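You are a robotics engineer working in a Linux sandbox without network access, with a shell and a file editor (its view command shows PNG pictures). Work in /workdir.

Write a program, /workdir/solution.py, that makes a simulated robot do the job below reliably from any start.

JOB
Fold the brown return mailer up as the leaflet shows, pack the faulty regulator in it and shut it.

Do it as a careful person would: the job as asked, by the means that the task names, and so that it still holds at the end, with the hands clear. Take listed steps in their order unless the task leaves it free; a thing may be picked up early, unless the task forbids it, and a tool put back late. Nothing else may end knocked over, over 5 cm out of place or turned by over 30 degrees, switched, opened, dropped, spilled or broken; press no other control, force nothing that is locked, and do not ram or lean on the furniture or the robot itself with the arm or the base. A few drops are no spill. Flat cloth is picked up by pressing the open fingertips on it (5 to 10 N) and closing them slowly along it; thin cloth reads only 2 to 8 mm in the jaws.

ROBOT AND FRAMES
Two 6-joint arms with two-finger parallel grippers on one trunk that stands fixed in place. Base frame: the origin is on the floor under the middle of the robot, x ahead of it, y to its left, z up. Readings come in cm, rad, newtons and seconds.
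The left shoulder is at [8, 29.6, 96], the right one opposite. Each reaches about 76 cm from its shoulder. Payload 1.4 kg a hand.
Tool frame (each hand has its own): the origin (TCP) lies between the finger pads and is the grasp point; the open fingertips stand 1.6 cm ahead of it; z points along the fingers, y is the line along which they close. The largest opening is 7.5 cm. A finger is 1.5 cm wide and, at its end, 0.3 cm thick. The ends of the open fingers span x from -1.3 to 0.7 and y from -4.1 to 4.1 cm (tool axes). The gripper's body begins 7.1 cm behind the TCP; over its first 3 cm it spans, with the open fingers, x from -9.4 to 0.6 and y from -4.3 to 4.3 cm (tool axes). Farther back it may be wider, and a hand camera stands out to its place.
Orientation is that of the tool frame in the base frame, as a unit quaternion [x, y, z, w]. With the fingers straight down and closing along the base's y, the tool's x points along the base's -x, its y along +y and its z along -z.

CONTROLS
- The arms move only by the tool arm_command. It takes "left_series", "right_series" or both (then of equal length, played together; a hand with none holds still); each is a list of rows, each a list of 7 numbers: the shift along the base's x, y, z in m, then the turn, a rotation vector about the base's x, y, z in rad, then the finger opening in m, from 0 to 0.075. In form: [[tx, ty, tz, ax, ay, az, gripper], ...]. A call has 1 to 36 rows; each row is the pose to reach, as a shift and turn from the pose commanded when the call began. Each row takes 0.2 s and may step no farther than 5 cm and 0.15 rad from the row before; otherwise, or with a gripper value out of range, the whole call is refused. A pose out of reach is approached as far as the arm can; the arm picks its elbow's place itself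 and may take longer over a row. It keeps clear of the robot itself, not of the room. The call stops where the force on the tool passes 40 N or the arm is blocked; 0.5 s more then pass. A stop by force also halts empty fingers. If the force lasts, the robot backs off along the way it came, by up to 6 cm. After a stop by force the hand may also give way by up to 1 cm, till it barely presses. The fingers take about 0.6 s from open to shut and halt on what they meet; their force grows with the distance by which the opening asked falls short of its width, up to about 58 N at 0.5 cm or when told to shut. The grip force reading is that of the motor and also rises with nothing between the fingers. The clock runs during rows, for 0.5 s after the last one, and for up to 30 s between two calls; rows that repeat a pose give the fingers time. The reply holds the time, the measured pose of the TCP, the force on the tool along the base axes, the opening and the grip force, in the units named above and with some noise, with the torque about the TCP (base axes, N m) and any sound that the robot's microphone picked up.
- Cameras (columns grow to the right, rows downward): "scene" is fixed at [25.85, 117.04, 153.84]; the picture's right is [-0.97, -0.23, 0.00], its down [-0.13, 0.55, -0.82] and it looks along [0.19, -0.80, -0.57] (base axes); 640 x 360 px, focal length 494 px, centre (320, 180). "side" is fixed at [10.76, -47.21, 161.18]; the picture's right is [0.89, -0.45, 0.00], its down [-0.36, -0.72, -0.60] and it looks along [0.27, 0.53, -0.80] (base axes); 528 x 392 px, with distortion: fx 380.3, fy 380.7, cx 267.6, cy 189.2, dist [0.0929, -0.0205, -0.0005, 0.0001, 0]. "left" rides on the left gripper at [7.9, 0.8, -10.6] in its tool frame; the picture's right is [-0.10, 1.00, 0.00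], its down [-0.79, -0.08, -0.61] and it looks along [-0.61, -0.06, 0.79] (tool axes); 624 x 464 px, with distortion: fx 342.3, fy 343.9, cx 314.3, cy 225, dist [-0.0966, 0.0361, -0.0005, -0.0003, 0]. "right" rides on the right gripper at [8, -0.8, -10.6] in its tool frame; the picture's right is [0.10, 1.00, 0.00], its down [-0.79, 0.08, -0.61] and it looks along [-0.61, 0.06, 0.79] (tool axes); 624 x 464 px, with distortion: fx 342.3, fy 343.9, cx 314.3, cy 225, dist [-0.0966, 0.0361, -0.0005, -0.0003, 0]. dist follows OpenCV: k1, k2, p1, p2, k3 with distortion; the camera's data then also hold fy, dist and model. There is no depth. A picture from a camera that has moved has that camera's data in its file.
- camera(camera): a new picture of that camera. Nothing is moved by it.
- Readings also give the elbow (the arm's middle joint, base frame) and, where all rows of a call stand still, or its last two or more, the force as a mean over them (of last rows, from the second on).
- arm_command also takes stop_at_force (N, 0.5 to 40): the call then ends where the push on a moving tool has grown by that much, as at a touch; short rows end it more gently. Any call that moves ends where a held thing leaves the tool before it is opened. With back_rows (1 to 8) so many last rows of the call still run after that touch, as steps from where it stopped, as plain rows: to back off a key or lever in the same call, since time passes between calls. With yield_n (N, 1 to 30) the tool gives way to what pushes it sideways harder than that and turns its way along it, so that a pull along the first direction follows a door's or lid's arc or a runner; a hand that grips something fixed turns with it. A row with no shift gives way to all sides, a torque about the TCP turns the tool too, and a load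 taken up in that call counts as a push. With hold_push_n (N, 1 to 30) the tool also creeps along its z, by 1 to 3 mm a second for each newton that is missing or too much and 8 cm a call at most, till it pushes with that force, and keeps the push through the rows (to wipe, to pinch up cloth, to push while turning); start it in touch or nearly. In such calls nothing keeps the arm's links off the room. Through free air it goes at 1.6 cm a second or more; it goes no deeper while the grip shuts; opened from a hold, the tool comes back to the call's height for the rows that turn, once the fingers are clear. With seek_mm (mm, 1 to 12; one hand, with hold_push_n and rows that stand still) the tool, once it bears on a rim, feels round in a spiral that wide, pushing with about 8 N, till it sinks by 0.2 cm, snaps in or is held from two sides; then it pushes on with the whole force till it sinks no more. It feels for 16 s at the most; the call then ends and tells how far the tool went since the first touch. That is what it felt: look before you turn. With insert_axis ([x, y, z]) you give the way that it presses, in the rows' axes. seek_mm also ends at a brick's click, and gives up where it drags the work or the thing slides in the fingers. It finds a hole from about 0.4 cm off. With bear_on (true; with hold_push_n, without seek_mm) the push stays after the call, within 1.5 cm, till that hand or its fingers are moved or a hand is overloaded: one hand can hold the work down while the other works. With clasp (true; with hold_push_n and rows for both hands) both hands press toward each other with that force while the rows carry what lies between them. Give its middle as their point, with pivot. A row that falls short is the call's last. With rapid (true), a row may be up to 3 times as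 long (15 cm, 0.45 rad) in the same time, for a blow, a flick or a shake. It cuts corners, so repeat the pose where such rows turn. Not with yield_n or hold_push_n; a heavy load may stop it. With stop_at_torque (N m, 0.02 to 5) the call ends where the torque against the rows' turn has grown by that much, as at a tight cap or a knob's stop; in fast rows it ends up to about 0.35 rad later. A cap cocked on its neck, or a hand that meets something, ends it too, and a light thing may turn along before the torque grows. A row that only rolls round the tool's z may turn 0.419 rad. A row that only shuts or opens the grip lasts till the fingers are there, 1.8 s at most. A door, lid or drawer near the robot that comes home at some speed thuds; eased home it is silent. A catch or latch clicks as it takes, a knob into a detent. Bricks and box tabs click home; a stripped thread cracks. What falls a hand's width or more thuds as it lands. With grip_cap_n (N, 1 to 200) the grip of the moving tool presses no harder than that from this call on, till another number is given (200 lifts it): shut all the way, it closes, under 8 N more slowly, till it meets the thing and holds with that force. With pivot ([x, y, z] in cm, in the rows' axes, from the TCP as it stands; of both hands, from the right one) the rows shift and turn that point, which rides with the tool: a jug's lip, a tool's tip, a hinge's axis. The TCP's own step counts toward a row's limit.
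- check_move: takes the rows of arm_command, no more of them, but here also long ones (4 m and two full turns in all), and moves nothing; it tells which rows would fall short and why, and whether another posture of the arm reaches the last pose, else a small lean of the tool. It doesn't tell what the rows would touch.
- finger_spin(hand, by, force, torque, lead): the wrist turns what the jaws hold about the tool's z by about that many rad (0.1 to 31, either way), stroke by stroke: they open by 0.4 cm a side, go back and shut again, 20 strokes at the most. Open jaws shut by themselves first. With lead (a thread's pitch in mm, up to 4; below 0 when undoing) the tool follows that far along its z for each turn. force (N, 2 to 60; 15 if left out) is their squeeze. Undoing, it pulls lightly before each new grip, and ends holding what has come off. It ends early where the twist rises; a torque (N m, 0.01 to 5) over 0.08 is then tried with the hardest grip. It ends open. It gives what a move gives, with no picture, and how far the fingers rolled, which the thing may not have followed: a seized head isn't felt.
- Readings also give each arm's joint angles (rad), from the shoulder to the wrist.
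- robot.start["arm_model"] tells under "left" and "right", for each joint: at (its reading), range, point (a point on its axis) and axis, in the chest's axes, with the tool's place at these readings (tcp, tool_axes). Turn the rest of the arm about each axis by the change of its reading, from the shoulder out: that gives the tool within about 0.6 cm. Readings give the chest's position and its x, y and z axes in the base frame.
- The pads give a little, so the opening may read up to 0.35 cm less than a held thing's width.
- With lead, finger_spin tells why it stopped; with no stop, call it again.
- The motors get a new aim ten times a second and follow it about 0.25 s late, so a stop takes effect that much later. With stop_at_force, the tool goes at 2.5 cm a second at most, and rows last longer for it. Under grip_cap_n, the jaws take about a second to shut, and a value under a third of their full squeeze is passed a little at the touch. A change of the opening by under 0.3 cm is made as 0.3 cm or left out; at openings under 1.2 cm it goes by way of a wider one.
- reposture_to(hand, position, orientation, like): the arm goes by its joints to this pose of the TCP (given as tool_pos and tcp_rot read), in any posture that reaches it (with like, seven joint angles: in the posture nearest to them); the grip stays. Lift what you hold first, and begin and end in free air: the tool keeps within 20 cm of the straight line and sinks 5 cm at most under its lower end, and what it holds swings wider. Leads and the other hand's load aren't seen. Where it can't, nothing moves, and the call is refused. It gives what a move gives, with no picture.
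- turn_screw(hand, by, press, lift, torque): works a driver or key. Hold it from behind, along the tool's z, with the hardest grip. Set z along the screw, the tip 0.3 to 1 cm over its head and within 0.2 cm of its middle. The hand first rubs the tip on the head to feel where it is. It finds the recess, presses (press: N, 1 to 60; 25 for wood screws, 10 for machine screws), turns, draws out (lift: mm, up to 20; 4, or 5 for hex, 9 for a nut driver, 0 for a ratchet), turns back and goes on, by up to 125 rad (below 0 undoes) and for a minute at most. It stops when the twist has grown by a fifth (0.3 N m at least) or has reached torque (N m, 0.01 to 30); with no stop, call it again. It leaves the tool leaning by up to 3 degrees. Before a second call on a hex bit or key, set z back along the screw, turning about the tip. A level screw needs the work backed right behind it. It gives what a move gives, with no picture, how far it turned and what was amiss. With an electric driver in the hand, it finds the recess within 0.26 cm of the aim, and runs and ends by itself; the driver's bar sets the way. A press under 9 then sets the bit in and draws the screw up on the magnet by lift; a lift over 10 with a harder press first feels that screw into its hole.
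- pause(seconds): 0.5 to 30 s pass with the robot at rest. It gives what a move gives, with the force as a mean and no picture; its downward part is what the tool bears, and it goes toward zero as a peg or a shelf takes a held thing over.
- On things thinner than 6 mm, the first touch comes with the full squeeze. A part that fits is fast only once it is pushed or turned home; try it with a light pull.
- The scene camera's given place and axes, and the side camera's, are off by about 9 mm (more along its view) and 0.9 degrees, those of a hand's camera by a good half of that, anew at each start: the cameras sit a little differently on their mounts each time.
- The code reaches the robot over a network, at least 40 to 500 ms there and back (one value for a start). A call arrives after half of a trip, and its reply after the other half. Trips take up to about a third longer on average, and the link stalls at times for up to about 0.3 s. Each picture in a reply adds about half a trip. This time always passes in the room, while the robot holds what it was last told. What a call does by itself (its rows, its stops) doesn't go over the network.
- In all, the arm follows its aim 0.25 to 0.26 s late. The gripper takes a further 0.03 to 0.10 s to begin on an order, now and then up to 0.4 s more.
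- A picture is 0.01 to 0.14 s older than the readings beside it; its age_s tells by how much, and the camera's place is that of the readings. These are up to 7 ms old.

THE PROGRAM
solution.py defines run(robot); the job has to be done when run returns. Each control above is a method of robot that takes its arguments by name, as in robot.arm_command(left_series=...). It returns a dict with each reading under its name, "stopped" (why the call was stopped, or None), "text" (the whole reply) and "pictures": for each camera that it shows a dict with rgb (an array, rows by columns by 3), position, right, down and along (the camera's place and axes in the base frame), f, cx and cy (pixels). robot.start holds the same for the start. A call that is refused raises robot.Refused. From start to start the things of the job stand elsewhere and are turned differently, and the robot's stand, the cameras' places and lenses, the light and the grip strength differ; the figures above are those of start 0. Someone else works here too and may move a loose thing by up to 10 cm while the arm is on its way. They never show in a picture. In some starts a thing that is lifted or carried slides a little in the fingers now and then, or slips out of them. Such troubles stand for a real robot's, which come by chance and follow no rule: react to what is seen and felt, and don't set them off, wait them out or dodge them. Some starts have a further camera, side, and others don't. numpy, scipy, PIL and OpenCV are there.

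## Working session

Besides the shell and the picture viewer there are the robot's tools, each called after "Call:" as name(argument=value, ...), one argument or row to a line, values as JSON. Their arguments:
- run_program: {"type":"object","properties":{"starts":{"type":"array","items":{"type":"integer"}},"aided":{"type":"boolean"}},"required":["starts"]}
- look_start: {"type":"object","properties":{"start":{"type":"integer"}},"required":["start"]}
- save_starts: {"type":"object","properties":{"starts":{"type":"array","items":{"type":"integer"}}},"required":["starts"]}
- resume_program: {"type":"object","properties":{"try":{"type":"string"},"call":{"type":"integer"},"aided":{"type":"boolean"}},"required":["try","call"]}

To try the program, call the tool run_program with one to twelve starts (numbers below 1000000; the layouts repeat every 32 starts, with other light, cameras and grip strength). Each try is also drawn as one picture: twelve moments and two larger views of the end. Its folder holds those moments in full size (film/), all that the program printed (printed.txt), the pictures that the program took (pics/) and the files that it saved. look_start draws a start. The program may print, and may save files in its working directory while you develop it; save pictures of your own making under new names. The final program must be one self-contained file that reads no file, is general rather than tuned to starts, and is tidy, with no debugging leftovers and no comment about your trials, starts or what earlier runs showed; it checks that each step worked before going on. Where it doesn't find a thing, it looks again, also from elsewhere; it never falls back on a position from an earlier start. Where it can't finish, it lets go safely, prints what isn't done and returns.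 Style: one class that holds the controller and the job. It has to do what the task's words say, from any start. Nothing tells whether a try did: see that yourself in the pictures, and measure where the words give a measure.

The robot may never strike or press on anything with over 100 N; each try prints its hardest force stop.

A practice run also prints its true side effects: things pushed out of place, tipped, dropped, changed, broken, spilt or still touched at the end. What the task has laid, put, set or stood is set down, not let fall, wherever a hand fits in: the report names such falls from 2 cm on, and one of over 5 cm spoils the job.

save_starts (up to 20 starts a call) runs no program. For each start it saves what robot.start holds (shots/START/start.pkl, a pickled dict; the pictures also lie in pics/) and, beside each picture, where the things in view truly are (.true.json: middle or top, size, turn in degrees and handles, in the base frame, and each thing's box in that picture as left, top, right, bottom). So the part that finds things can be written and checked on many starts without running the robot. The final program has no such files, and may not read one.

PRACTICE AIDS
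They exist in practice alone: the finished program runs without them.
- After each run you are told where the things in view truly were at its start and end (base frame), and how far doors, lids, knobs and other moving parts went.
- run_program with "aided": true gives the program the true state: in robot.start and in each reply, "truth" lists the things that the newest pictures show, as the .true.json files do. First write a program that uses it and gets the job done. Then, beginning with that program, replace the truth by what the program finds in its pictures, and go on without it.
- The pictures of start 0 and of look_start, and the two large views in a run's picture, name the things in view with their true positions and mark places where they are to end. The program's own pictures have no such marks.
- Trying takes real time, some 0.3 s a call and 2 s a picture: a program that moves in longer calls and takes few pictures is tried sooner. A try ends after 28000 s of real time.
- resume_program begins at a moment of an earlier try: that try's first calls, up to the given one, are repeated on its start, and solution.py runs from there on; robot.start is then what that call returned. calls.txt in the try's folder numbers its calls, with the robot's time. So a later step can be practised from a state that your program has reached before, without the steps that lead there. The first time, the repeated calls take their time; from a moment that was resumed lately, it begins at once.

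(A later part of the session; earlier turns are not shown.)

View /workdir/dev/ov_scene0.png

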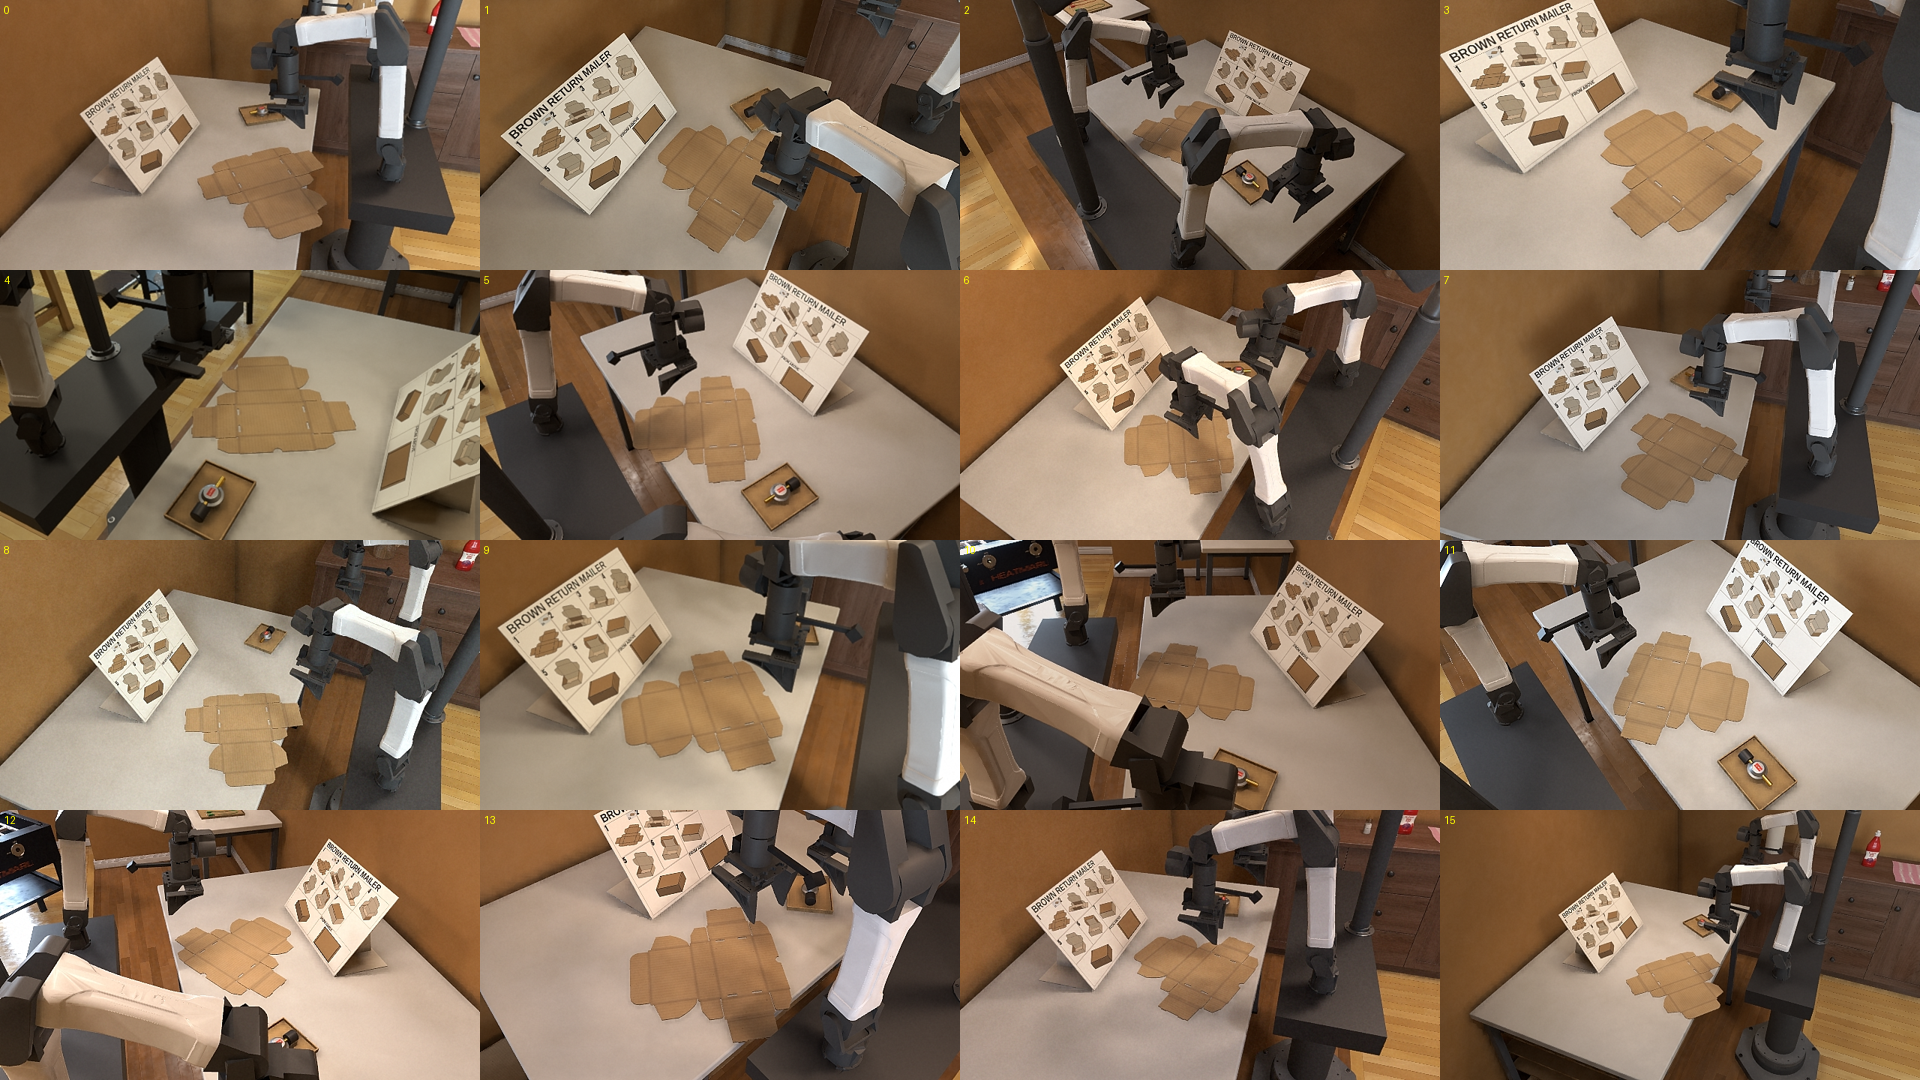

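View /workdir/dev/ov_scene1.png

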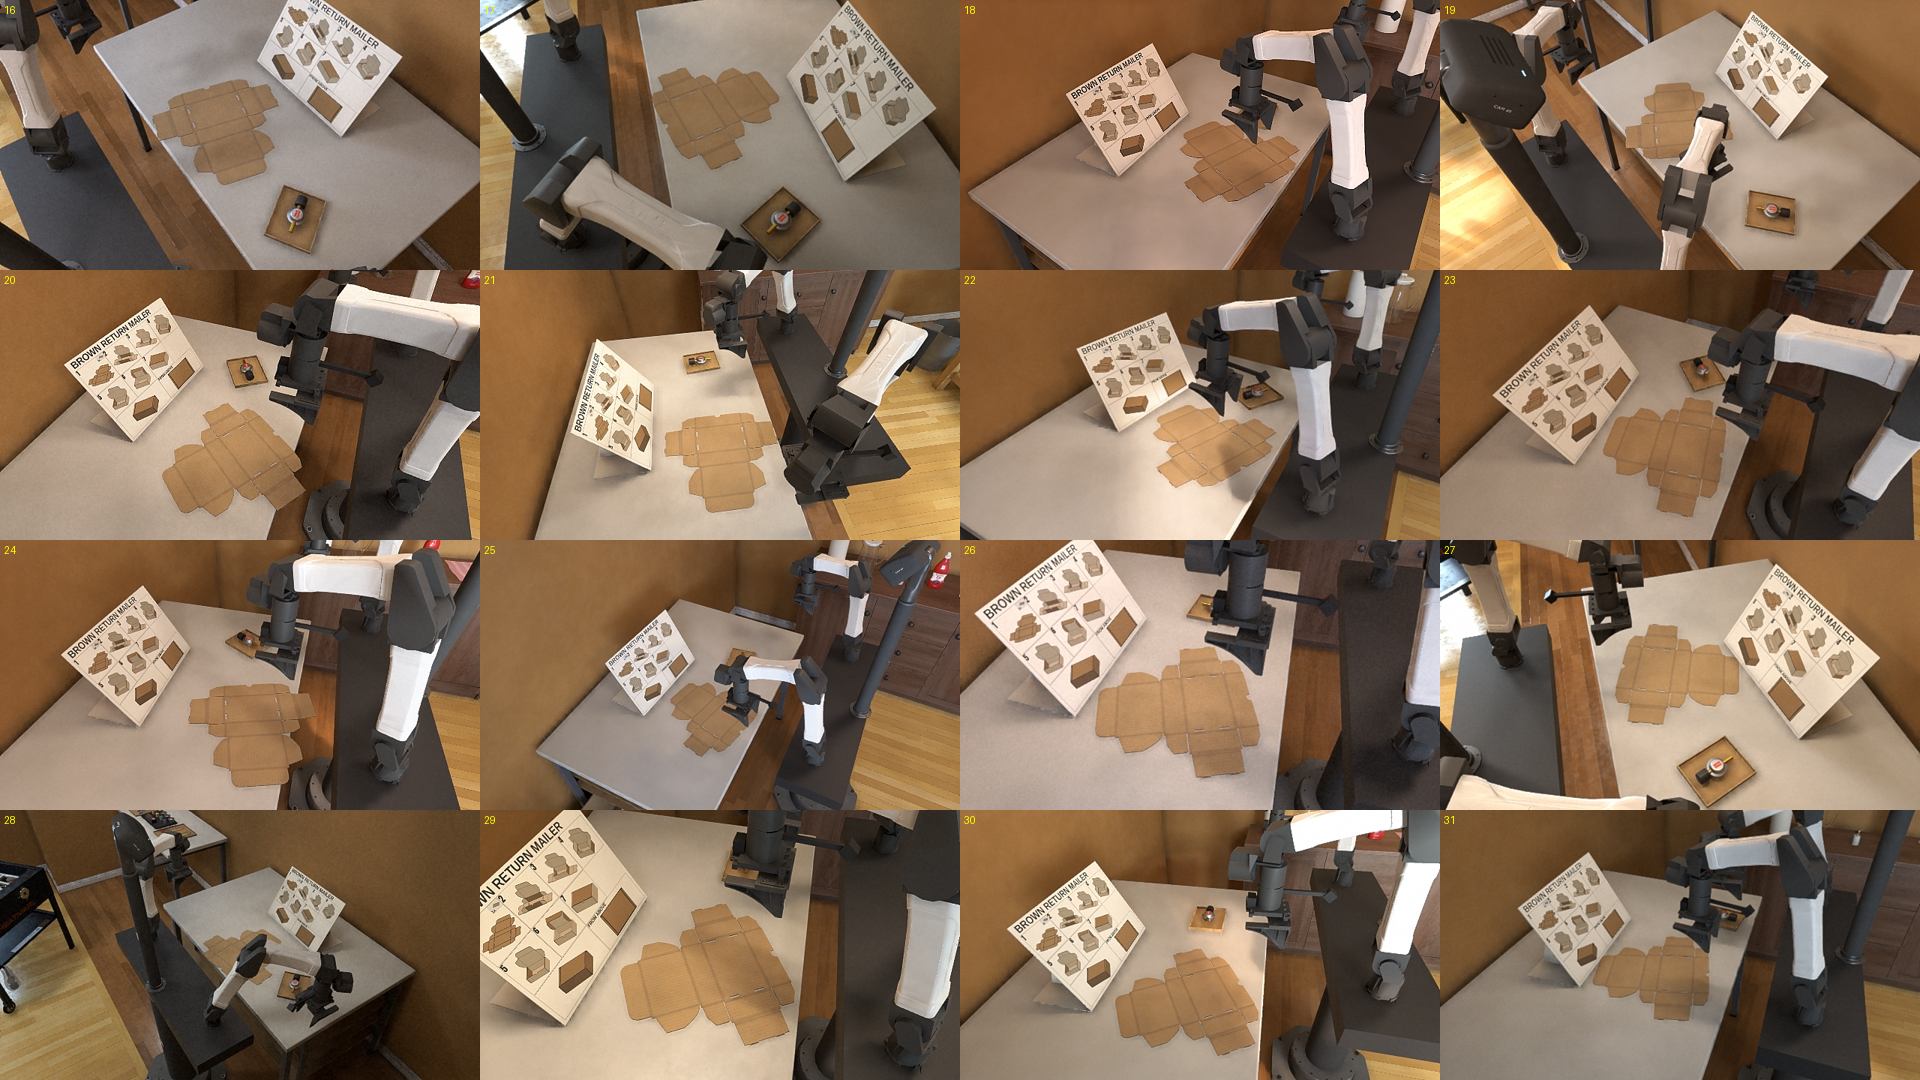

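```bash
cd /workdir; python3 -c "
from PIL import Image
a=Image.open('shots/3/pics/000_scene.png').crop((0,0,290,240)).resize((1160,960),Image.LANCZOS); a.save('dev/leaf.png')
"
python3 - <<'E'
import json,glob
th={}
for s in [21]:
  for f in glob.glob(f'/workdir/shots/{s}/pics/*.true.json'):
    for t in json.load(open(f))['things']: th[t['name']]=t
for k,t in th.items(): print({a:b for a,b in t.items() if a!='box'})
names=set()
for f in glob.glob(f'/workdir/shots/*/pics/*.true.json'):
    for t in json.load(open(f))['things']: 
        if t['name'] not in names and t['name'] not in th: print(f,t)
        names.add(t['name'])
E
```

```text
{'name': 'brown return mailer', 'centre': [44.0, 16.5, 74.1], 'size': [18.6, 11.3, 0.3], 'yaw': -2.0, 'tilt': 0, 'foot_top_z': [74.0, 74.3]}
{'name': 'faulty regulator', 'centre': [47.3, -27.8, 76.0], 'size': [10.8, 5.2, 3.2], 'yaw': 5.0, 'tilt': 0, 'foot_top_z': [74.4, 77.6]}
{'name': 'brown return mailer inside', 'top': [44.0, 16.9, 74.3], 'size': [14.2, 8.6], 'yaw': -2.0}
{'name': 'brown return mailer left front ear', 'centre': [32.3, 8.6, 74.1], 'handles': [[30.4, 9.1, 74.1]], 'moves': 'turns', 'axis': [0.03, 1.0, 0.0], 'pivot': [34.8, 8.4, 74.1], 'now': -0.0, 'shut_open': [90.0, 0.0]}
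{'name': 'brown return mailer front wall', 'centre': [43.8, 8.2, 74.1], 'moves': 'turns', 'axis': [-1.0, 0.03, 0.0], 'pivot': [43.9, 10.9, 74.1], 'now': 0.0, 'shut_open': [90.0, 0.0]}
{'name': 'brown return mailer left lid wing', 'centre': [34.3, 33.3, 74.1], 'handles': [[32.7, 34.6, 74.1]], 'moves': 'turns', 'axis': [0.03, 1.0, 0.0], 'pivot': [36.2, 33.0, 74.1], 'now': 0.0, 'shut_open': [90.0, 0.0]}
{'name': 'regulator tray', 'centre': [46.9, -27.8, 74.7], 'size': [16.0, 13.0, 1.4], 'yaw': 5.0, 'tilt': 0, 'foot_top_z': [74.0, 75.4]}
{'name': 'brown return mailer left outer wall', 'centre': [32.0, 16.8, 74.1], 'moves': 'turns', 'axis': [0.03, 1.0, 0.0], 'pivot': [34.7, 16.7, 74.1], 'now': -0.0, 'shut_open': [90.0, 0.0]}
{'name': 'brown return mailer left wall top', 'centre': [29.0, 16.9, 74.1], 'moves': 'turns', 'axis': [0.03, 1.0, 0.0], 'pivot': [29.4, 16.9, 74.1], 'now': 0.0, 'shut_open': [90.0, 0.0]}
{'name': 'brown return mailer tuck flap', 'centre': [44.6, 40.7, 74.1], 'handles': [[44.7, 42.2, 74.1]], 'moves': 'turns', 'axis': [1.0, -0.03, 0.0], 'pivot': [44.6, 38.4, 74.1], 'now': -0.0, 'shut_open': [90.0, 0.0]}
{'name': 'brown return mailer left inner wall', 'centre': [26.1, 17.0, 74.1], 'handles': [[24.3, 17.0, 74.1]], 'moves': 'turns', 'axis': [0.03, 1.0, 0.0], 'pivot': [28.7, 16.9, 74.1], 'now': 0.0, 'shut_open': [90.0, 0.0]}
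{'name': 'brown return mailer left back ear', 'centre': [32.8, 25.0, 74.1], 'handles': [[30.8, 24.6, 74.1]], 'moves': 'turns', 'axis': [0.03, 1.0, 0.0], 'pivot': [35.2, 25.1, 74.1], 'now': 0.0, 'shut_open': [90.0, 0.0]}
{'name': 'brown return mailer right front ear', 'centre': [55.2, 8.0, 74.1], 'handles': [[57.2, 8.4, 74.1]], 'moves': 'turns', 'axis': [-0.03, -1.0, 0.0], 'pivot': [52.8, 7.9, 74.1], 'now': -0.0, 'shut_open': [90.0, 0.0]}
{'name': 'brown return mailer lid', 'centre': [44.4, 32.9, 74.1], 'moves': 'turns', 'axis': [1.0, -0.03, 0.0], 'pivot': [44.3, 27.4, 74.1], 'now': -0.0, 'shut_open': [90.0, 0.0]}
{'name': 'brown return mailer back wall', 'centre': [44.2, 24.8, 74.1], 'moves': 'turns', 'axis': [1.0, -0.03, 0.0], 'pivot': [44.1, 22.1, 74.1], 'now': -0.0, 'shut_open': [90.0, 0.0]}
{'name': 'brown return mailer right outer wall', 'centre': [56.0, 16.2, 74.1], 'moves': 'turns', 'axis': [-0.03, -1.0, 0.0], 'pivot': [53.3, 16.3, 74.1], 'now': -0.0, 'shut_open': [90.0, 0.0]}
/workdir/shots/3/pics/000_side.true.json {'name': 'brown return mailer right wall top', 'centre': [45.1, -2.1, 74.1], 'moves': 'turns', 'axis': [-0.99, 0.17, 0.0], 'pivot': [45.1, -1.7, 74.1], 'now': 0.0, 'shut_open': [90.0, 0.0], 'box': [227, 249, 282, 254]}
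/workdir/shots/3/pics/000_side.true.json {'name': 'brown return mailer right inner wall', 'centre': [44.6, -5.0, 74.1], 'handles': [[44.3, -6.8, 74.1]], 'moves': 'turns', 'axis': [-0.99, 0.17, 0.0], 'pivot': [45.0, -2.4, 74.1], 'now': 0.0, 'shut_open': [90.0, 0.0], 'box': [227, 251, 282, 278]}
/workdir/shots/3/pics/000_side.true.json {'name': 'brown return mailer right back ear', 'centre': [53.7, 0.0, 74.1], 'handles': [[53.0, -1.9, 74.1]], 'moves': 'turns', 'axis': [-0.99, 0.17, 0.0], 'pivot': [54.4, 2.4, 74.1], 'now': 0.0, 'shut_open': [90.0, 0.0], 'box': [282, 225, 305, 248]}
/workdir/shots/8/pics/000_side.true.json {'name': 'brown return mailer right lid wing', 'centre': [55.5, 34.8, 74.1], 'handles': [[56.5, 36.6, 74.1]], 'moves': 'turns', 'axis': [0.44, -0.9, 0.0], 'pivot': [53.9, 33.7, 74.1], 'now': 0.0, 'shut_open': [90.0, 0.0], 'box': [205, 98, 230, 115]}
```

View /workdir/dev/leaf.png

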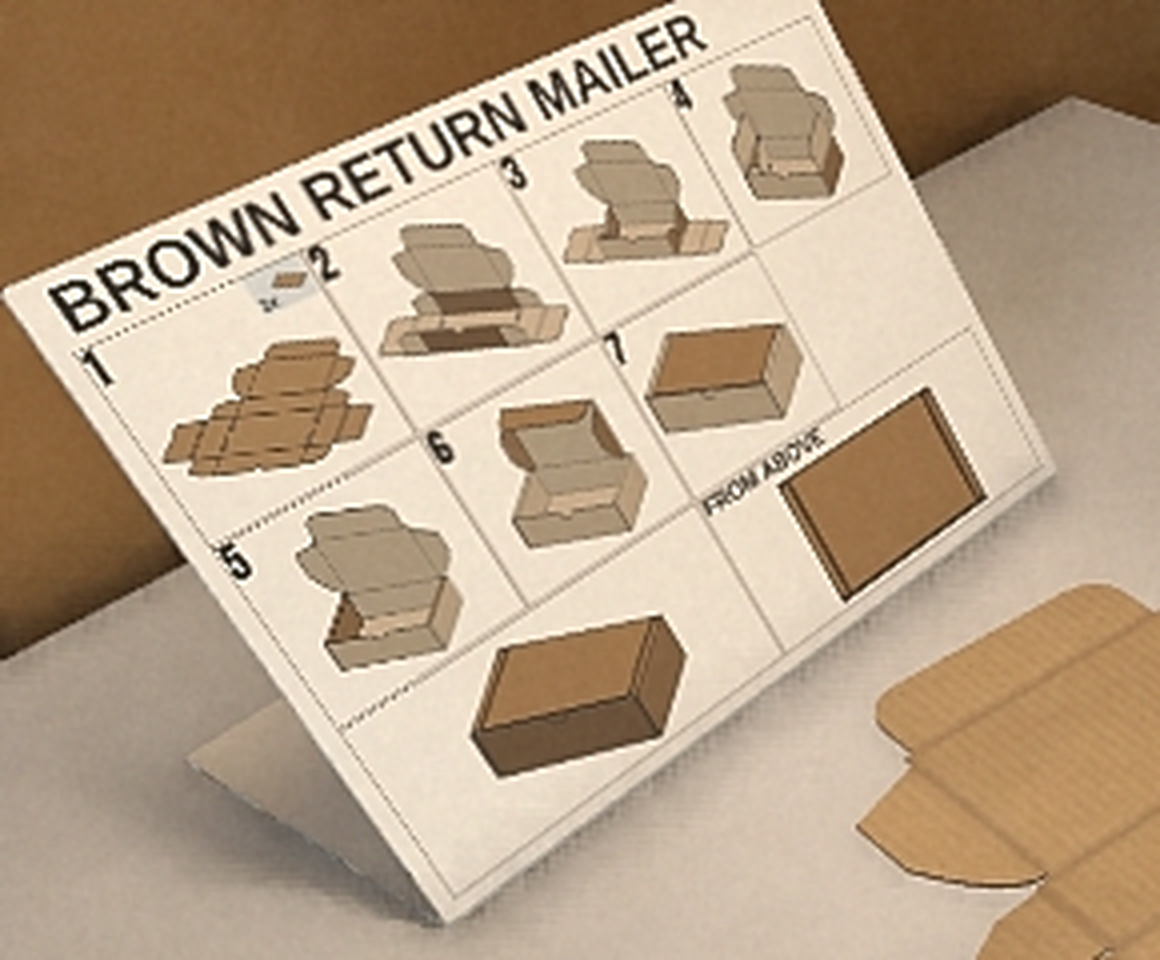

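```bash
cd /workdir; cat > dev/geom_truth.py <<'E'
import json,glob,numpy as np,collections
acc=collections.defaultdict(list)
for s in range(32):
    th={}
    for f in glob.glob(f'shots/{s}/pics/*.true.json'):
        for t in json.load(open(f))['things']: th[t['name']]=t
    m=th['brown return mailer']; c=np.array(m['centre'][:2]); y=np.radians(m['yaw'])
    P='brown return mailer '
    if P+'tuck flap' in th:
        d=np.array(th[P+'tuck flap']['handles'][0][:2])-c; y=np.arctan2(d[1],d[0])-np.pi/2
    R=np.array([[np.cos(y),np.sin(y)],[-np.sin(y),np.cos(y)]])
    for k,t in th.items():
        if k.startswith(P) and 'pivot' in t:
            k=k[len(P):]
            acc[k+' pivot'].append(R@(np.array(t['pivot'][:2])-c))
            acc[k+' centre'].append(R@(np.array(t['centre'][:2])-c))
            if 'handles' in t: acc[k+' handle'].append(R@(np.array(t['handles'][0][:2])-c))
    if 'regulator tray' in th:
        t=th['regulator tray']; r=th['faulty regulator']; print(s,t['centre'],t['yaw'],r['centre'],r['yaw'])
for k in sorted(acc): print(k,np.round(np.mean(acc[k],0),3),len(acc[k]))
E
python3 dev/geom_truth.py
cat > solution.py <<'E'
import numpy as np, time, os, sys
def run(robot):
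    print(os.getcwd(), sys.version, [a for a in dir(robot) if not a.startswith('_')])
    print(robot.start.keys())
    print(robot.start.get('truth'))
    t=time.time()
    rows=[[0.0,0,0.01*i,0,0,0,0.075] for i in range(1,11)]
    r=robot.arm_command(left_series=rows)
    print(time.time()-t, r.keys(), r['pictures'].keys()); print(r['text'])
    t=time.time()
    r=robot.camera(camera='left')
    print(time.time()-t, r.keys(), r['pictures'].keys()); print(r['text'])
    rows=[[0.01*i,0,0.0,0,-0.07*i,0,0.0] for i in range(1,11)]
    r=robot.check_move(left_series=rows); print(r)
    t=time.time()
    r=robot.arm_command(left_series=rows)
    print(time.time()-t);print(r['text'])
    r=robot.camera(camera='left')
    r=robot.pause(seconds=1)
    print(r['text'])
    r=robot.camera(camera='scene')
    r=robot.camera(camera='side')
E
```

```text
4 [38.2, -21.6, 74.7] -94.0 [38.2, -22.0, 76.0] -94.0
8 [60.4, -29.2, 74.7] -99.0 [60.4, -29.6, 76.0] -99.0
9 [40.7, -33.0, 74.7] -159.0 [40.3, -33.1, 76.0] -159.0
11 [48.7, -16.0, 74.7] 88.0 [48.7, -15.6, 76.0] 88.0
13 [44.1, -10.8, 74.7] 131.0 [43.9, -10.5, 76.0] 131.0
16 [50.5, -16.4, 74.7] 31.0 [50.9, -16.2, 76.0] 31.0
17 [54.4, -33.9, 74.7] 29.0 [54.7, -33.8, 76.0] 29.0
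19 [53.1, -25.3, 74.7] -50.0 [53.4, -25.6, 76.0] -50.0
21 [46.9, -27.8, 74.7] 5.0 [47.3, -27.8, 76.0] 5.0
28 [51.5, -25.9, 74.7] 40.0 [51.8, -25.6, 76.0] 40.0
29 [42.8, -27.7, 74.7] -89.0 [42.8, -28.1, 76.0] -89.0
31 [40.5, -25.3, 74.7] 173.0 [40.1, -25.2, 76.0] 173.0
back wall centre [0.011 8.311] 28
back wall pivot [5.000e-03 5.649e+00] 28
front wall centre [ 2.000e-03 -8.268e+00] 29
front wall pivot [ 1.000e-03 -5.643e+00] 29
left back ear centre [-11.46    8.178] 31
left back ear handle [-13.43    7.778] 31
left back ear pivot [-8.991  8.382] 31
left front ear centre [-11.456  -8.159] 30
left front ear handle [-13.433  -7.77 ] 30
left front ear pivot [-8.996 -8.371] 30
left inner wall centre [-1.7912e+01  1.0000e-03] 30
left inner wall handle [-1.9739e+01 -9.0000e-03] 30
left inner wall pivot [-1.5307e+01  8.0000e-03] 30
left lid wing centre [-10.108  16.566] 21
left lid wing handle [-11.784  17.801] 21
left lid wing pivot [-8.199 16.286] 21
left outer wall centre [-1.1995e+01  6.0000e-03] 31
left outer wall pivot [-9.327e+00 -2.000e-03] 31
left wall top centre [-14.984  -0.   ] 31
left wall top pivot [-1.4633e+01  5.0000e-03] 31
lid centre [1.500e-02 1.646e+01] 21
lid pivot [9.0000e-03 1.0965e+01] 21
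right back ear centre [11.46   8.168] 24
right back ear handle [13.454  7.772] 24
right back ear pivot [8.999 8.373] 24
right front ear centre [11.475 -8.18 ] 24
right front ear handle [13.445 -7.777] 24
right front ear pivot [ 9.011 -8.375] 24
right inner wall centre [1.7919e+01 7.0000e-03] 15
right inner wall handle [1.975e+01 1.600e-02] 15
right inner wall pivot [ 1.5303e+01 -7.0000e-03] 15
right lid wing centre [10.124 16.573] 8
right lid wing handle [11.796 17.809] 8
right lid wing pivot [ 8.201 16.305] 8
right outer wall centre [ 1.2013e+01 -1.0000e-03] 28
right outer wall pivot [ 9.326e+00 -6.000e-03] 28
right wall top centre [ 1.4989e+01 -4.0000e-03] 23
right wall top pivot [14.629 -0.   ] 23
tuck flap centre [-7.0000e-03  2.4218e+01] 7
tuck flap handle [ 0.    25.744] 7
tuck flap pivot [-4.0000e-03  2.1918e+01] 7
```

Call:
run_program(
  starts=[0],
  aided=true,
)

```text
start 0: the program ran to its end; ended at 7 s after 8 calls; force stops 0; side effects: none; picture: runs/003_start0/film.png
truly, at the start (base frame, cm): brown return mailer middle [43.1, 24.0, 74.1], turned 34.0 degrees; faulty regulator middle [49.6, -11.9, 76.0], turned -152.0 degrees; brown return mailer inside top [42.8, 24.4, 74.3], turned 34.0 degrees; brown return mailer left back ear middle [29.0, 24.3, 74.1], turned to 0.0 degrees (shut 90.0, open 0.0); brown return mailer left outer wall middle [33.1, 17.3, 74.1], turned to -0.0 degrees (shut 90.0, open 0.0); brown return mailer left lid wing middle [25.4, 32.0, 74.1], turned to 0.0 degrees (shut 90.0, open 0.0); brown return mailer back wall middle [38.4, 30.9, 74.1], turned to -0.0 degrees (shut 90.0, open 0.0); brown return mailer left wall top middle [30.7, 15.6, 74.1], turned to 0.0 degrees (shut 90.0, open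 0.0); brown return mailer left inner wall middle [28.2, 13.9, 74.1], turned to 0.0 degrees (shut 90.0, open 0.0); brown return mailer lid middle [33.8, 37.6, 74.1], turned to -0.0 degrees (shut 90.0, open 0.0); brown return mailer left front ear middle [38.2, 10.8, 74.1], turned to -0.0 degrees (shut 90.0, open 0.0); brown return mailer front wall middle [47.7, 17.2, 74.1], turned to 0.0 degrees (shut 90.0, open 0.0); brown return mailer tuck flap middle [29.4, 44.0, 74.1], turned to -0.0 degrees (shut 90.0, open 0.0); brown return mailer right back ear middle [47.9, 37.2, 74.1], turned to 0.0 degrees (shut 90.0, open 0.0); brown return mailer right lid wing middle [42.1, 43.4, 74.1], turned to 0.0 degrees (shut 90.0, open 0.0); brown return mailer right outer wall middle [53.0, 30.8, 74.1], turned to -0.0 degrees (shut 90.0, open 0.0)
truly, at the end (base frame, cm): brown return mailer middle [43.1, 24.0, 74.1], turned 34.0 degrees; faulty regulator middle [49.6, -11.9, 76.0], turned -152.0 degrees; brown return mailer inside top [42.8, 24.4, 74.3], turned 34.0 degrees; brown return mailer back wall middle [38.4, 30.9, 74.1], turned to -0.0 degrees (shut 90.0, open 0.0); brown return mailer front wall middle [47.7, 17.2, 74.1], turned to 0.0 degrees (shut 90.0, open 0.0); brown return mailer left outer wall middle [33.1, 17.3, 74.1], turned to -0.0 degrees (shut 90.0, open 0.0); brown return mailer left back ear middle [29.0, 24.3, 74.1], turned to 0.0 degrees (shut 90.0, open 0.0); brown return mailer right outer wall middle [53.0, 30.8, 74.1], turned to -0.0 degrees (shut 90.0, open 0.0); brown return mailer left wall top middle [30.7, 15.6, 74.1], turned to 0.0 degrees (shut 90.0, open 0.0); brown return mailer right back ear middle [47.9, 37.2, 74.1], turned to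 0.0 degrees (shut 90.0, open 0.0); brown return mailer lid middle [33.8, 37.6, 74.1], turned to -0.0 degrees (shut 90.0, open 0.0); brown return mailer left front ear middle [38.2, 10.8, 74.1], turned to -0.0 degrees (shut 90.0, open 0.0); brown return mailer right front ear middle [57.1, 23.7, 74.1], turned to -0.0 degrees (shut 90.0, open 0.0); brown return mailer right wall top middle [55.4, 32.5, 74.1], turned to 0.0 degrees (shut 90.0, open 0.0); brown return mailer left inner wall middle [28.2, 13.9, 74.1], turned to 0.0 degrees (shut 90.0, open 0.0); brown return mailer left lid wing middle [25.4, 32.0, 74.1], turned to 0.0 degrees (shut 90.0, open 0.0)
truly, parts that move: brown return mailer left back ear turns from 90 (shut) to 0 (open) degrees: 0 at the start, 0 to 0 on the way, 0 at the end; brown return mailer left outer wall turns from 90 (shut) to 0 (open) degrees: -0 at the start, -0 to -0 on the way, -0 at the end; brown return mailer left lid wing turns from 90 (shut) to 0 (open) degrees: 0 at the start, 0 to 0 on the way, 0 at the end; brown return mailer back wall turns from 90 (shut) to 0 (open) degrees: -0 at the start, -0 to -0 on the way, -0 at the end; brown return mailer left wall top turns from 90 (shut) to 0 (open) degrees: 0 at the start, 0 to 0 on the way, 0 at the end; brown return mailer left inner wall turns from 90 (shut) to 0 (open) degrees: 0 at the start, 0 to 0 on the way, 0 at the end; brown return mailer lid turns from 90 (shut) to 0 (open) degrees: -0 at the start, -0 to -0 on the way, -0 at the end; brown return mailer left front ear turns from 90 (shut) to 0 (open) degrees: -0 at the start, -0 to -0 on the way, -0 at the end
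0.0], 'pivot': [46.2, 19.4, 74.1], 'now': 0.0, 'shut_open': [90.0, 0.0]}, {'name': 'brown return mailer tuck flap', 'centre': [29.4, 44.0, 74.1], 'handles': [[28.6, 45.3, 74.1]], 'moves': 'turns', 'axis': [0.83, 0.56, 0.0], 'pivot': [30.7, 42.1, 74.1], 'now': -0.0, 'shut_open': [90.0, 0.0]}, {'name': 'brown return mailer right back ear', 'centre': [47.9, 37.2, 74.1], 'handles': [[49.8, 38.0, 74.1]], 'moves': 'turns', 'axis': [0.56, -0.83, 0.0], 'pivot': [45.8, 36.0, 74.1], 'now': 0.0, 'shut_open': [90.0, 0.0]}, {'name': 'brown return mailer right lid wing', 'centre': [42.1, 43.4, 74.1], 'handles': [[42.8, 45.4, 74.1]], 'moves': 'turns', 'axis': [0.56, -0.83, 0.0], 'pivot': [40.7, 42.1, 74.1], 'now': 0.0, 'shut_open': [90.0, 0.0]}, {'name': 'brown return mailer right outer wall', 'centre': [53.0, 30.8, 74.1], 'moves': 'turns', 'axis': [0.56, -0.83, 0.0], 'pivot': [50.8, 29.3, 74.1], 'now': -0.0, 'shut_open': [90.0, 0.0]}], 'pictures': {}}
0.5078632831573486
clock: 4.6
left_tool_pos: [40.89, 24.47, 103.31]
left_tcp_rot: [0.002, 0.94, -0.004, 0.342]
left_contact_force: [4.2, 0.5, 3.2]
left_moment: [-0.04, 0.11, -0.05]
left_width: 0.0
left_grip_force: 40.7
left_joint angles: [0.192, -0.141, 0.0, 1.855, 0.737, 1.684, 0.147]
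left_elbow: [4.3, 30.29, 122.09]
right_tool_pos: [30.36, -39.04, 99.43]
right_tcp_rot: [0.004, 1.0, -0.004, 0.0]
right_contact_force: [-0.2, -0.2, -0.3]
right_moment: [0.01, 0.02, 0.01]
right_width: 7.5
right_grip_force: 0.1
right_joint angles: [-0.302, 0.11, 0.0, 1.653, 1.377, 1.578, -0.295]
right_elbow: [10.69, -31.5, 122.2]
left joints allow a turn about the tool's z of: [2.269, -1.92]
chest position: [0.01, 0.02, 96.0]
chest axes: [[1.0, 0.0, 0.0], [0.0, 1.0, 0.0], [0.0, 0.0, 1.0]]
clock: 6.3
left_tool_pos: [40.88, 24.46, 103.29]
left_tcp_rot: [0.002, 0.94, -0.004, 0.342]
left_contact_force: [3.6, 0.6, 1.4]
left_mean force: [3.59, -0.02, 2.13]
left_moment: [-0.04, 0.04, -0.02]
left_width: 0.0
left_grip_force: 41.0
left_joint angles: [0.192, -0.141, 0.0, 1.855, 0.737, 1.684, 0.147]
left_elbow: [4.3, 30.29, 122.09]
right_tool_pos: [30.36, -39.04, 99.43]
right_tcp_rot: [0.004, 1.0, -0.004, 0.0]
right_contact_force: [0.6, 0.2, 0.1]
right_mean force: [-0.2, 0.21, -0.01]
right_moment: [-0.01, -0.02, 0.03]
right_width: 7.5
right_grip_force: 0.1
right_joint angles: [-0.302, 0.11, 0.0, 1.653, 1.377, 1.578, -0.295]
right_elbow: [10.69, -31.5, 122.2]
chest position: [0.01, 0.02, 96.0]
chest axes: [[1.0, 0.0, 0.0], [0.0, 1.0, 0.0], [0.0, 0.0, 1.0]]
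```

```bash
cd /workdir; ls -R runs | head -50; cat runs/003_start0/calls.txt; cut -c1-900 runs/003_start0/printed.txt | grep -v '^right_\|^chest' | head -70
```

```text
runs:
003_start0

runs/003_start0:
calls.txt
film
film.png
pics
printed.txt
solution.py

runs/003_start0/film:
00_0s.png
01_0s.png
02_6s.png
03_6s.png
04_6s.png
05_6s.png
06_6s.png
07_6s.png
08_6s.png
09_6s.png
10_7s.png
11_7s.png

runs/003_start0/pics:
000_left.json
000_left.png
000_right.json
000_right.png
000_scene.json
000_scene.png
000_side.json
000_side.png
002_left.json
002_left.png
005_left.json
005_left.png
008_scene.json
008_scene.png
009_side.json
009_side.png
1 1.8 s arm_command
2 1.9 s camera
3 2.0 s check_move
4 4.6 s arm_command
5 4.7 s camera
6 6.3 s pause
7 6.4 s camera
8 6.5 s camera
/workdir/runs/003_start0 3.13.15 (main, Aug  5 2026, 12:25:43) [GCC 15.3.0] ['Refused', 'start']
dict_keys(['stopped', 'text', 'clock', 'left_tool_pos', 'left_tcp_rot', 'left_contact_force', 'left_moment', 'left_width', 'left_grip_force', 'left_joint angles', 'left_elbow', 'right_tool_pos', 'right_tcp_rot', 'right_contact_force', 'right_moment', 'right_width', 'right_grip_force', 'right_joint angles', 'right_elbow', 'chest position', 'chest axes', 'truth', 'pictures', 'arm_model'])
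[{'name': 'brown return mailer', 'centre': [43.1, 24.0, 74.1], 'size': [18.6, 11.3, 0.3], 'yaw': 34.0, 'tilt': 0, 'foot_top_z': [74.0, 74.3]}, {'name': 'faulty regulator', 'centre': [49.6, -11.9, 76.0], 'size': [10.8, 5.2, 3.2], 'yaw': -152.0, 'tilt': 0, 'foot_top_z': [74.4, 77.6]}, {'name': 'brown return mailer inside', 'top': [42.8, 24.4, 74.3], 'size': [14.2, 8.6], 'yaw': 34.0}, {'name': 'brown return mailer left back ear', 'centre': [29.0, 24.3, 74.1], 'handles': [[27.6, 22.9, 74.1]], 'moves': 'turns', 'axis': [-0.56, 0.83, 0.0], 'pivot': [30.9, 25.9, 74.1], 'now': 0.0, 'shut_open': [90.0, 0.0]}, {'name': 'brown return mailer left outer wall', 'centre': [33.1, 17.3, 74.1], 'moves': 'turns', 'axis': [-0.56, 0.83, 0.0], 'pivot': [35.3, 18.8, 74.1], 'now': -0.0, 'shut_open': [90.0, 0.0]}, {'name': 'brown return mailer left lid wing', 'centre': [25.4, 32.0, 74.1], 'handles': [[23.3, 32.1
0.4296891689300537 dict_keys(['stopped', 'text', 'clock', 'left_tool_pos', 'left_tcp_rot', 'left_contact_force', 'left_moment', 'left_width', 'left_grip_force', 'left_joint angles', 'left_elbow', 'left hand out of reach, approached as far as the arm can', 'right_tool_pos', 'right_tcp_rot', 'right_contact_force', 'right_moment', 'right_width', 'right_grip_force', 'right_joint angles', 'right_elbow', "left joints allow a turn about the tool's z of", 'chest position', 'chest axes', 'truth', 'pictures']) dict_keys([])
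clock: 1.8
left_tool_pos: [31.81, 24.42, 103.16]
left_tcp_rot: [0.002, 1.0, -0.007, 0.018]
left_contact_force: [-4.2, 0.8, -4.6]
left_moment: [-0.03, -0.32, 0.04]
left_width: 7.5
left_grip_force: 0.0
left_joint angles: [0.18, 0.117, 0.0, 1.491, 1.496, 1.564, 0.175]
left_elbow: [11.0, 29.1, 122.18]
left hand out of reach, approached as far as the arm can: row 6 (row 6: joint 4 at its end (1 is at the shoulder); short by 0.9 cm and 0.0 rad)
left joints allow a turn about the tool's z of: [2.269, -1.92]
0.4425089359283447 dict_keys(['stopped', 'text', 'taken', 'truth', 'pictures']) dict_keys(['left'])
taken
{'stopped': None, 'text': 'every row is in reach', 'every row is in reach': '', 'truth': [{'name': 'brown return mailer', 'centre': [43.1, 24.0, 74.1], 'size': [18.6, 11.3, 0.3], 'yaw': 34.0, 'tilt': 0, 'foot_top_z': [74.0, 74.3]}, {'name': 'faulty regulator', 'centre': [49.6, -11.9, 76.0], 'size': [10.8, 5.2, 3.2], 'yaw': -152.0, 'tilt': 0, 'foot_top_z': [74.4, 77.6]}, {'name': 'brown return mailer inside', 'top': [42.8, 24.4, 74.3], 'size': [14.2, 8.6], 'yaw': 34.0}, {'name': 'brown return mailer left back ear', 'centre': [29.0, 24.3, 74.1], 'handles': [[27.6, 22.9, 74.1]], 'moves': 'turns', 'axis': [-0.56, 0.83, 0.0], 'pivot': [30.9, 25.9, 74.1], 'now': 0.0, 'shut_open': [90.0, 0.0]}, {'name': 'brown return mailer left outer wall', 'centre': [33.1, 17.3, 74.1], 'moves': 'turns', 'axis': [-0.56, 0.83, 0.0], 'pivot': [35.3, 18.8, 74.1], 'now': -0.0, 'shut_open': [90.0, 0.0]}, {'name': '
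0.5078632831573486
clock: 4.6
left_tool_pos: [40.89, 24.47, 103.31]
left_tcp_rot: [0.002, 0.94, -0.004, 0.342]
left_contact_force: [4.2, 0.5, 3.2]
left_moment: [-0.04, 0.11, -0.05]
left_width: 0.0
left_grip_force: 40.7
left_joint angles: [0.192, -0.141, 0.0, 1.855, 0.737, 1.684, 0.147]
left_elbow: [4.3, 30.29, 122.09]
left joints allow a turn about the tool's z of: [2.269, -1.92]
clock: 6.3
left_tool_pos: [40.88, 24.46, 103.29]
left_tcp_rot: [0.002, 0.94, -0.004, 0.342]
left_contact_force: [3.6, 0.6, 1.4]
left_mean force: [3.59, -0.02, 2.13]
left_moment: [-0.04, 0.04, -0.02]
left_width: 0.0
left_grip_force: 41.0
left_joint angles: [0.192, -0.141, 0.0, 1.855, 0.737, 1.684, 0.147]
left_elbow: [4.3, 30.29, 122.09]
```

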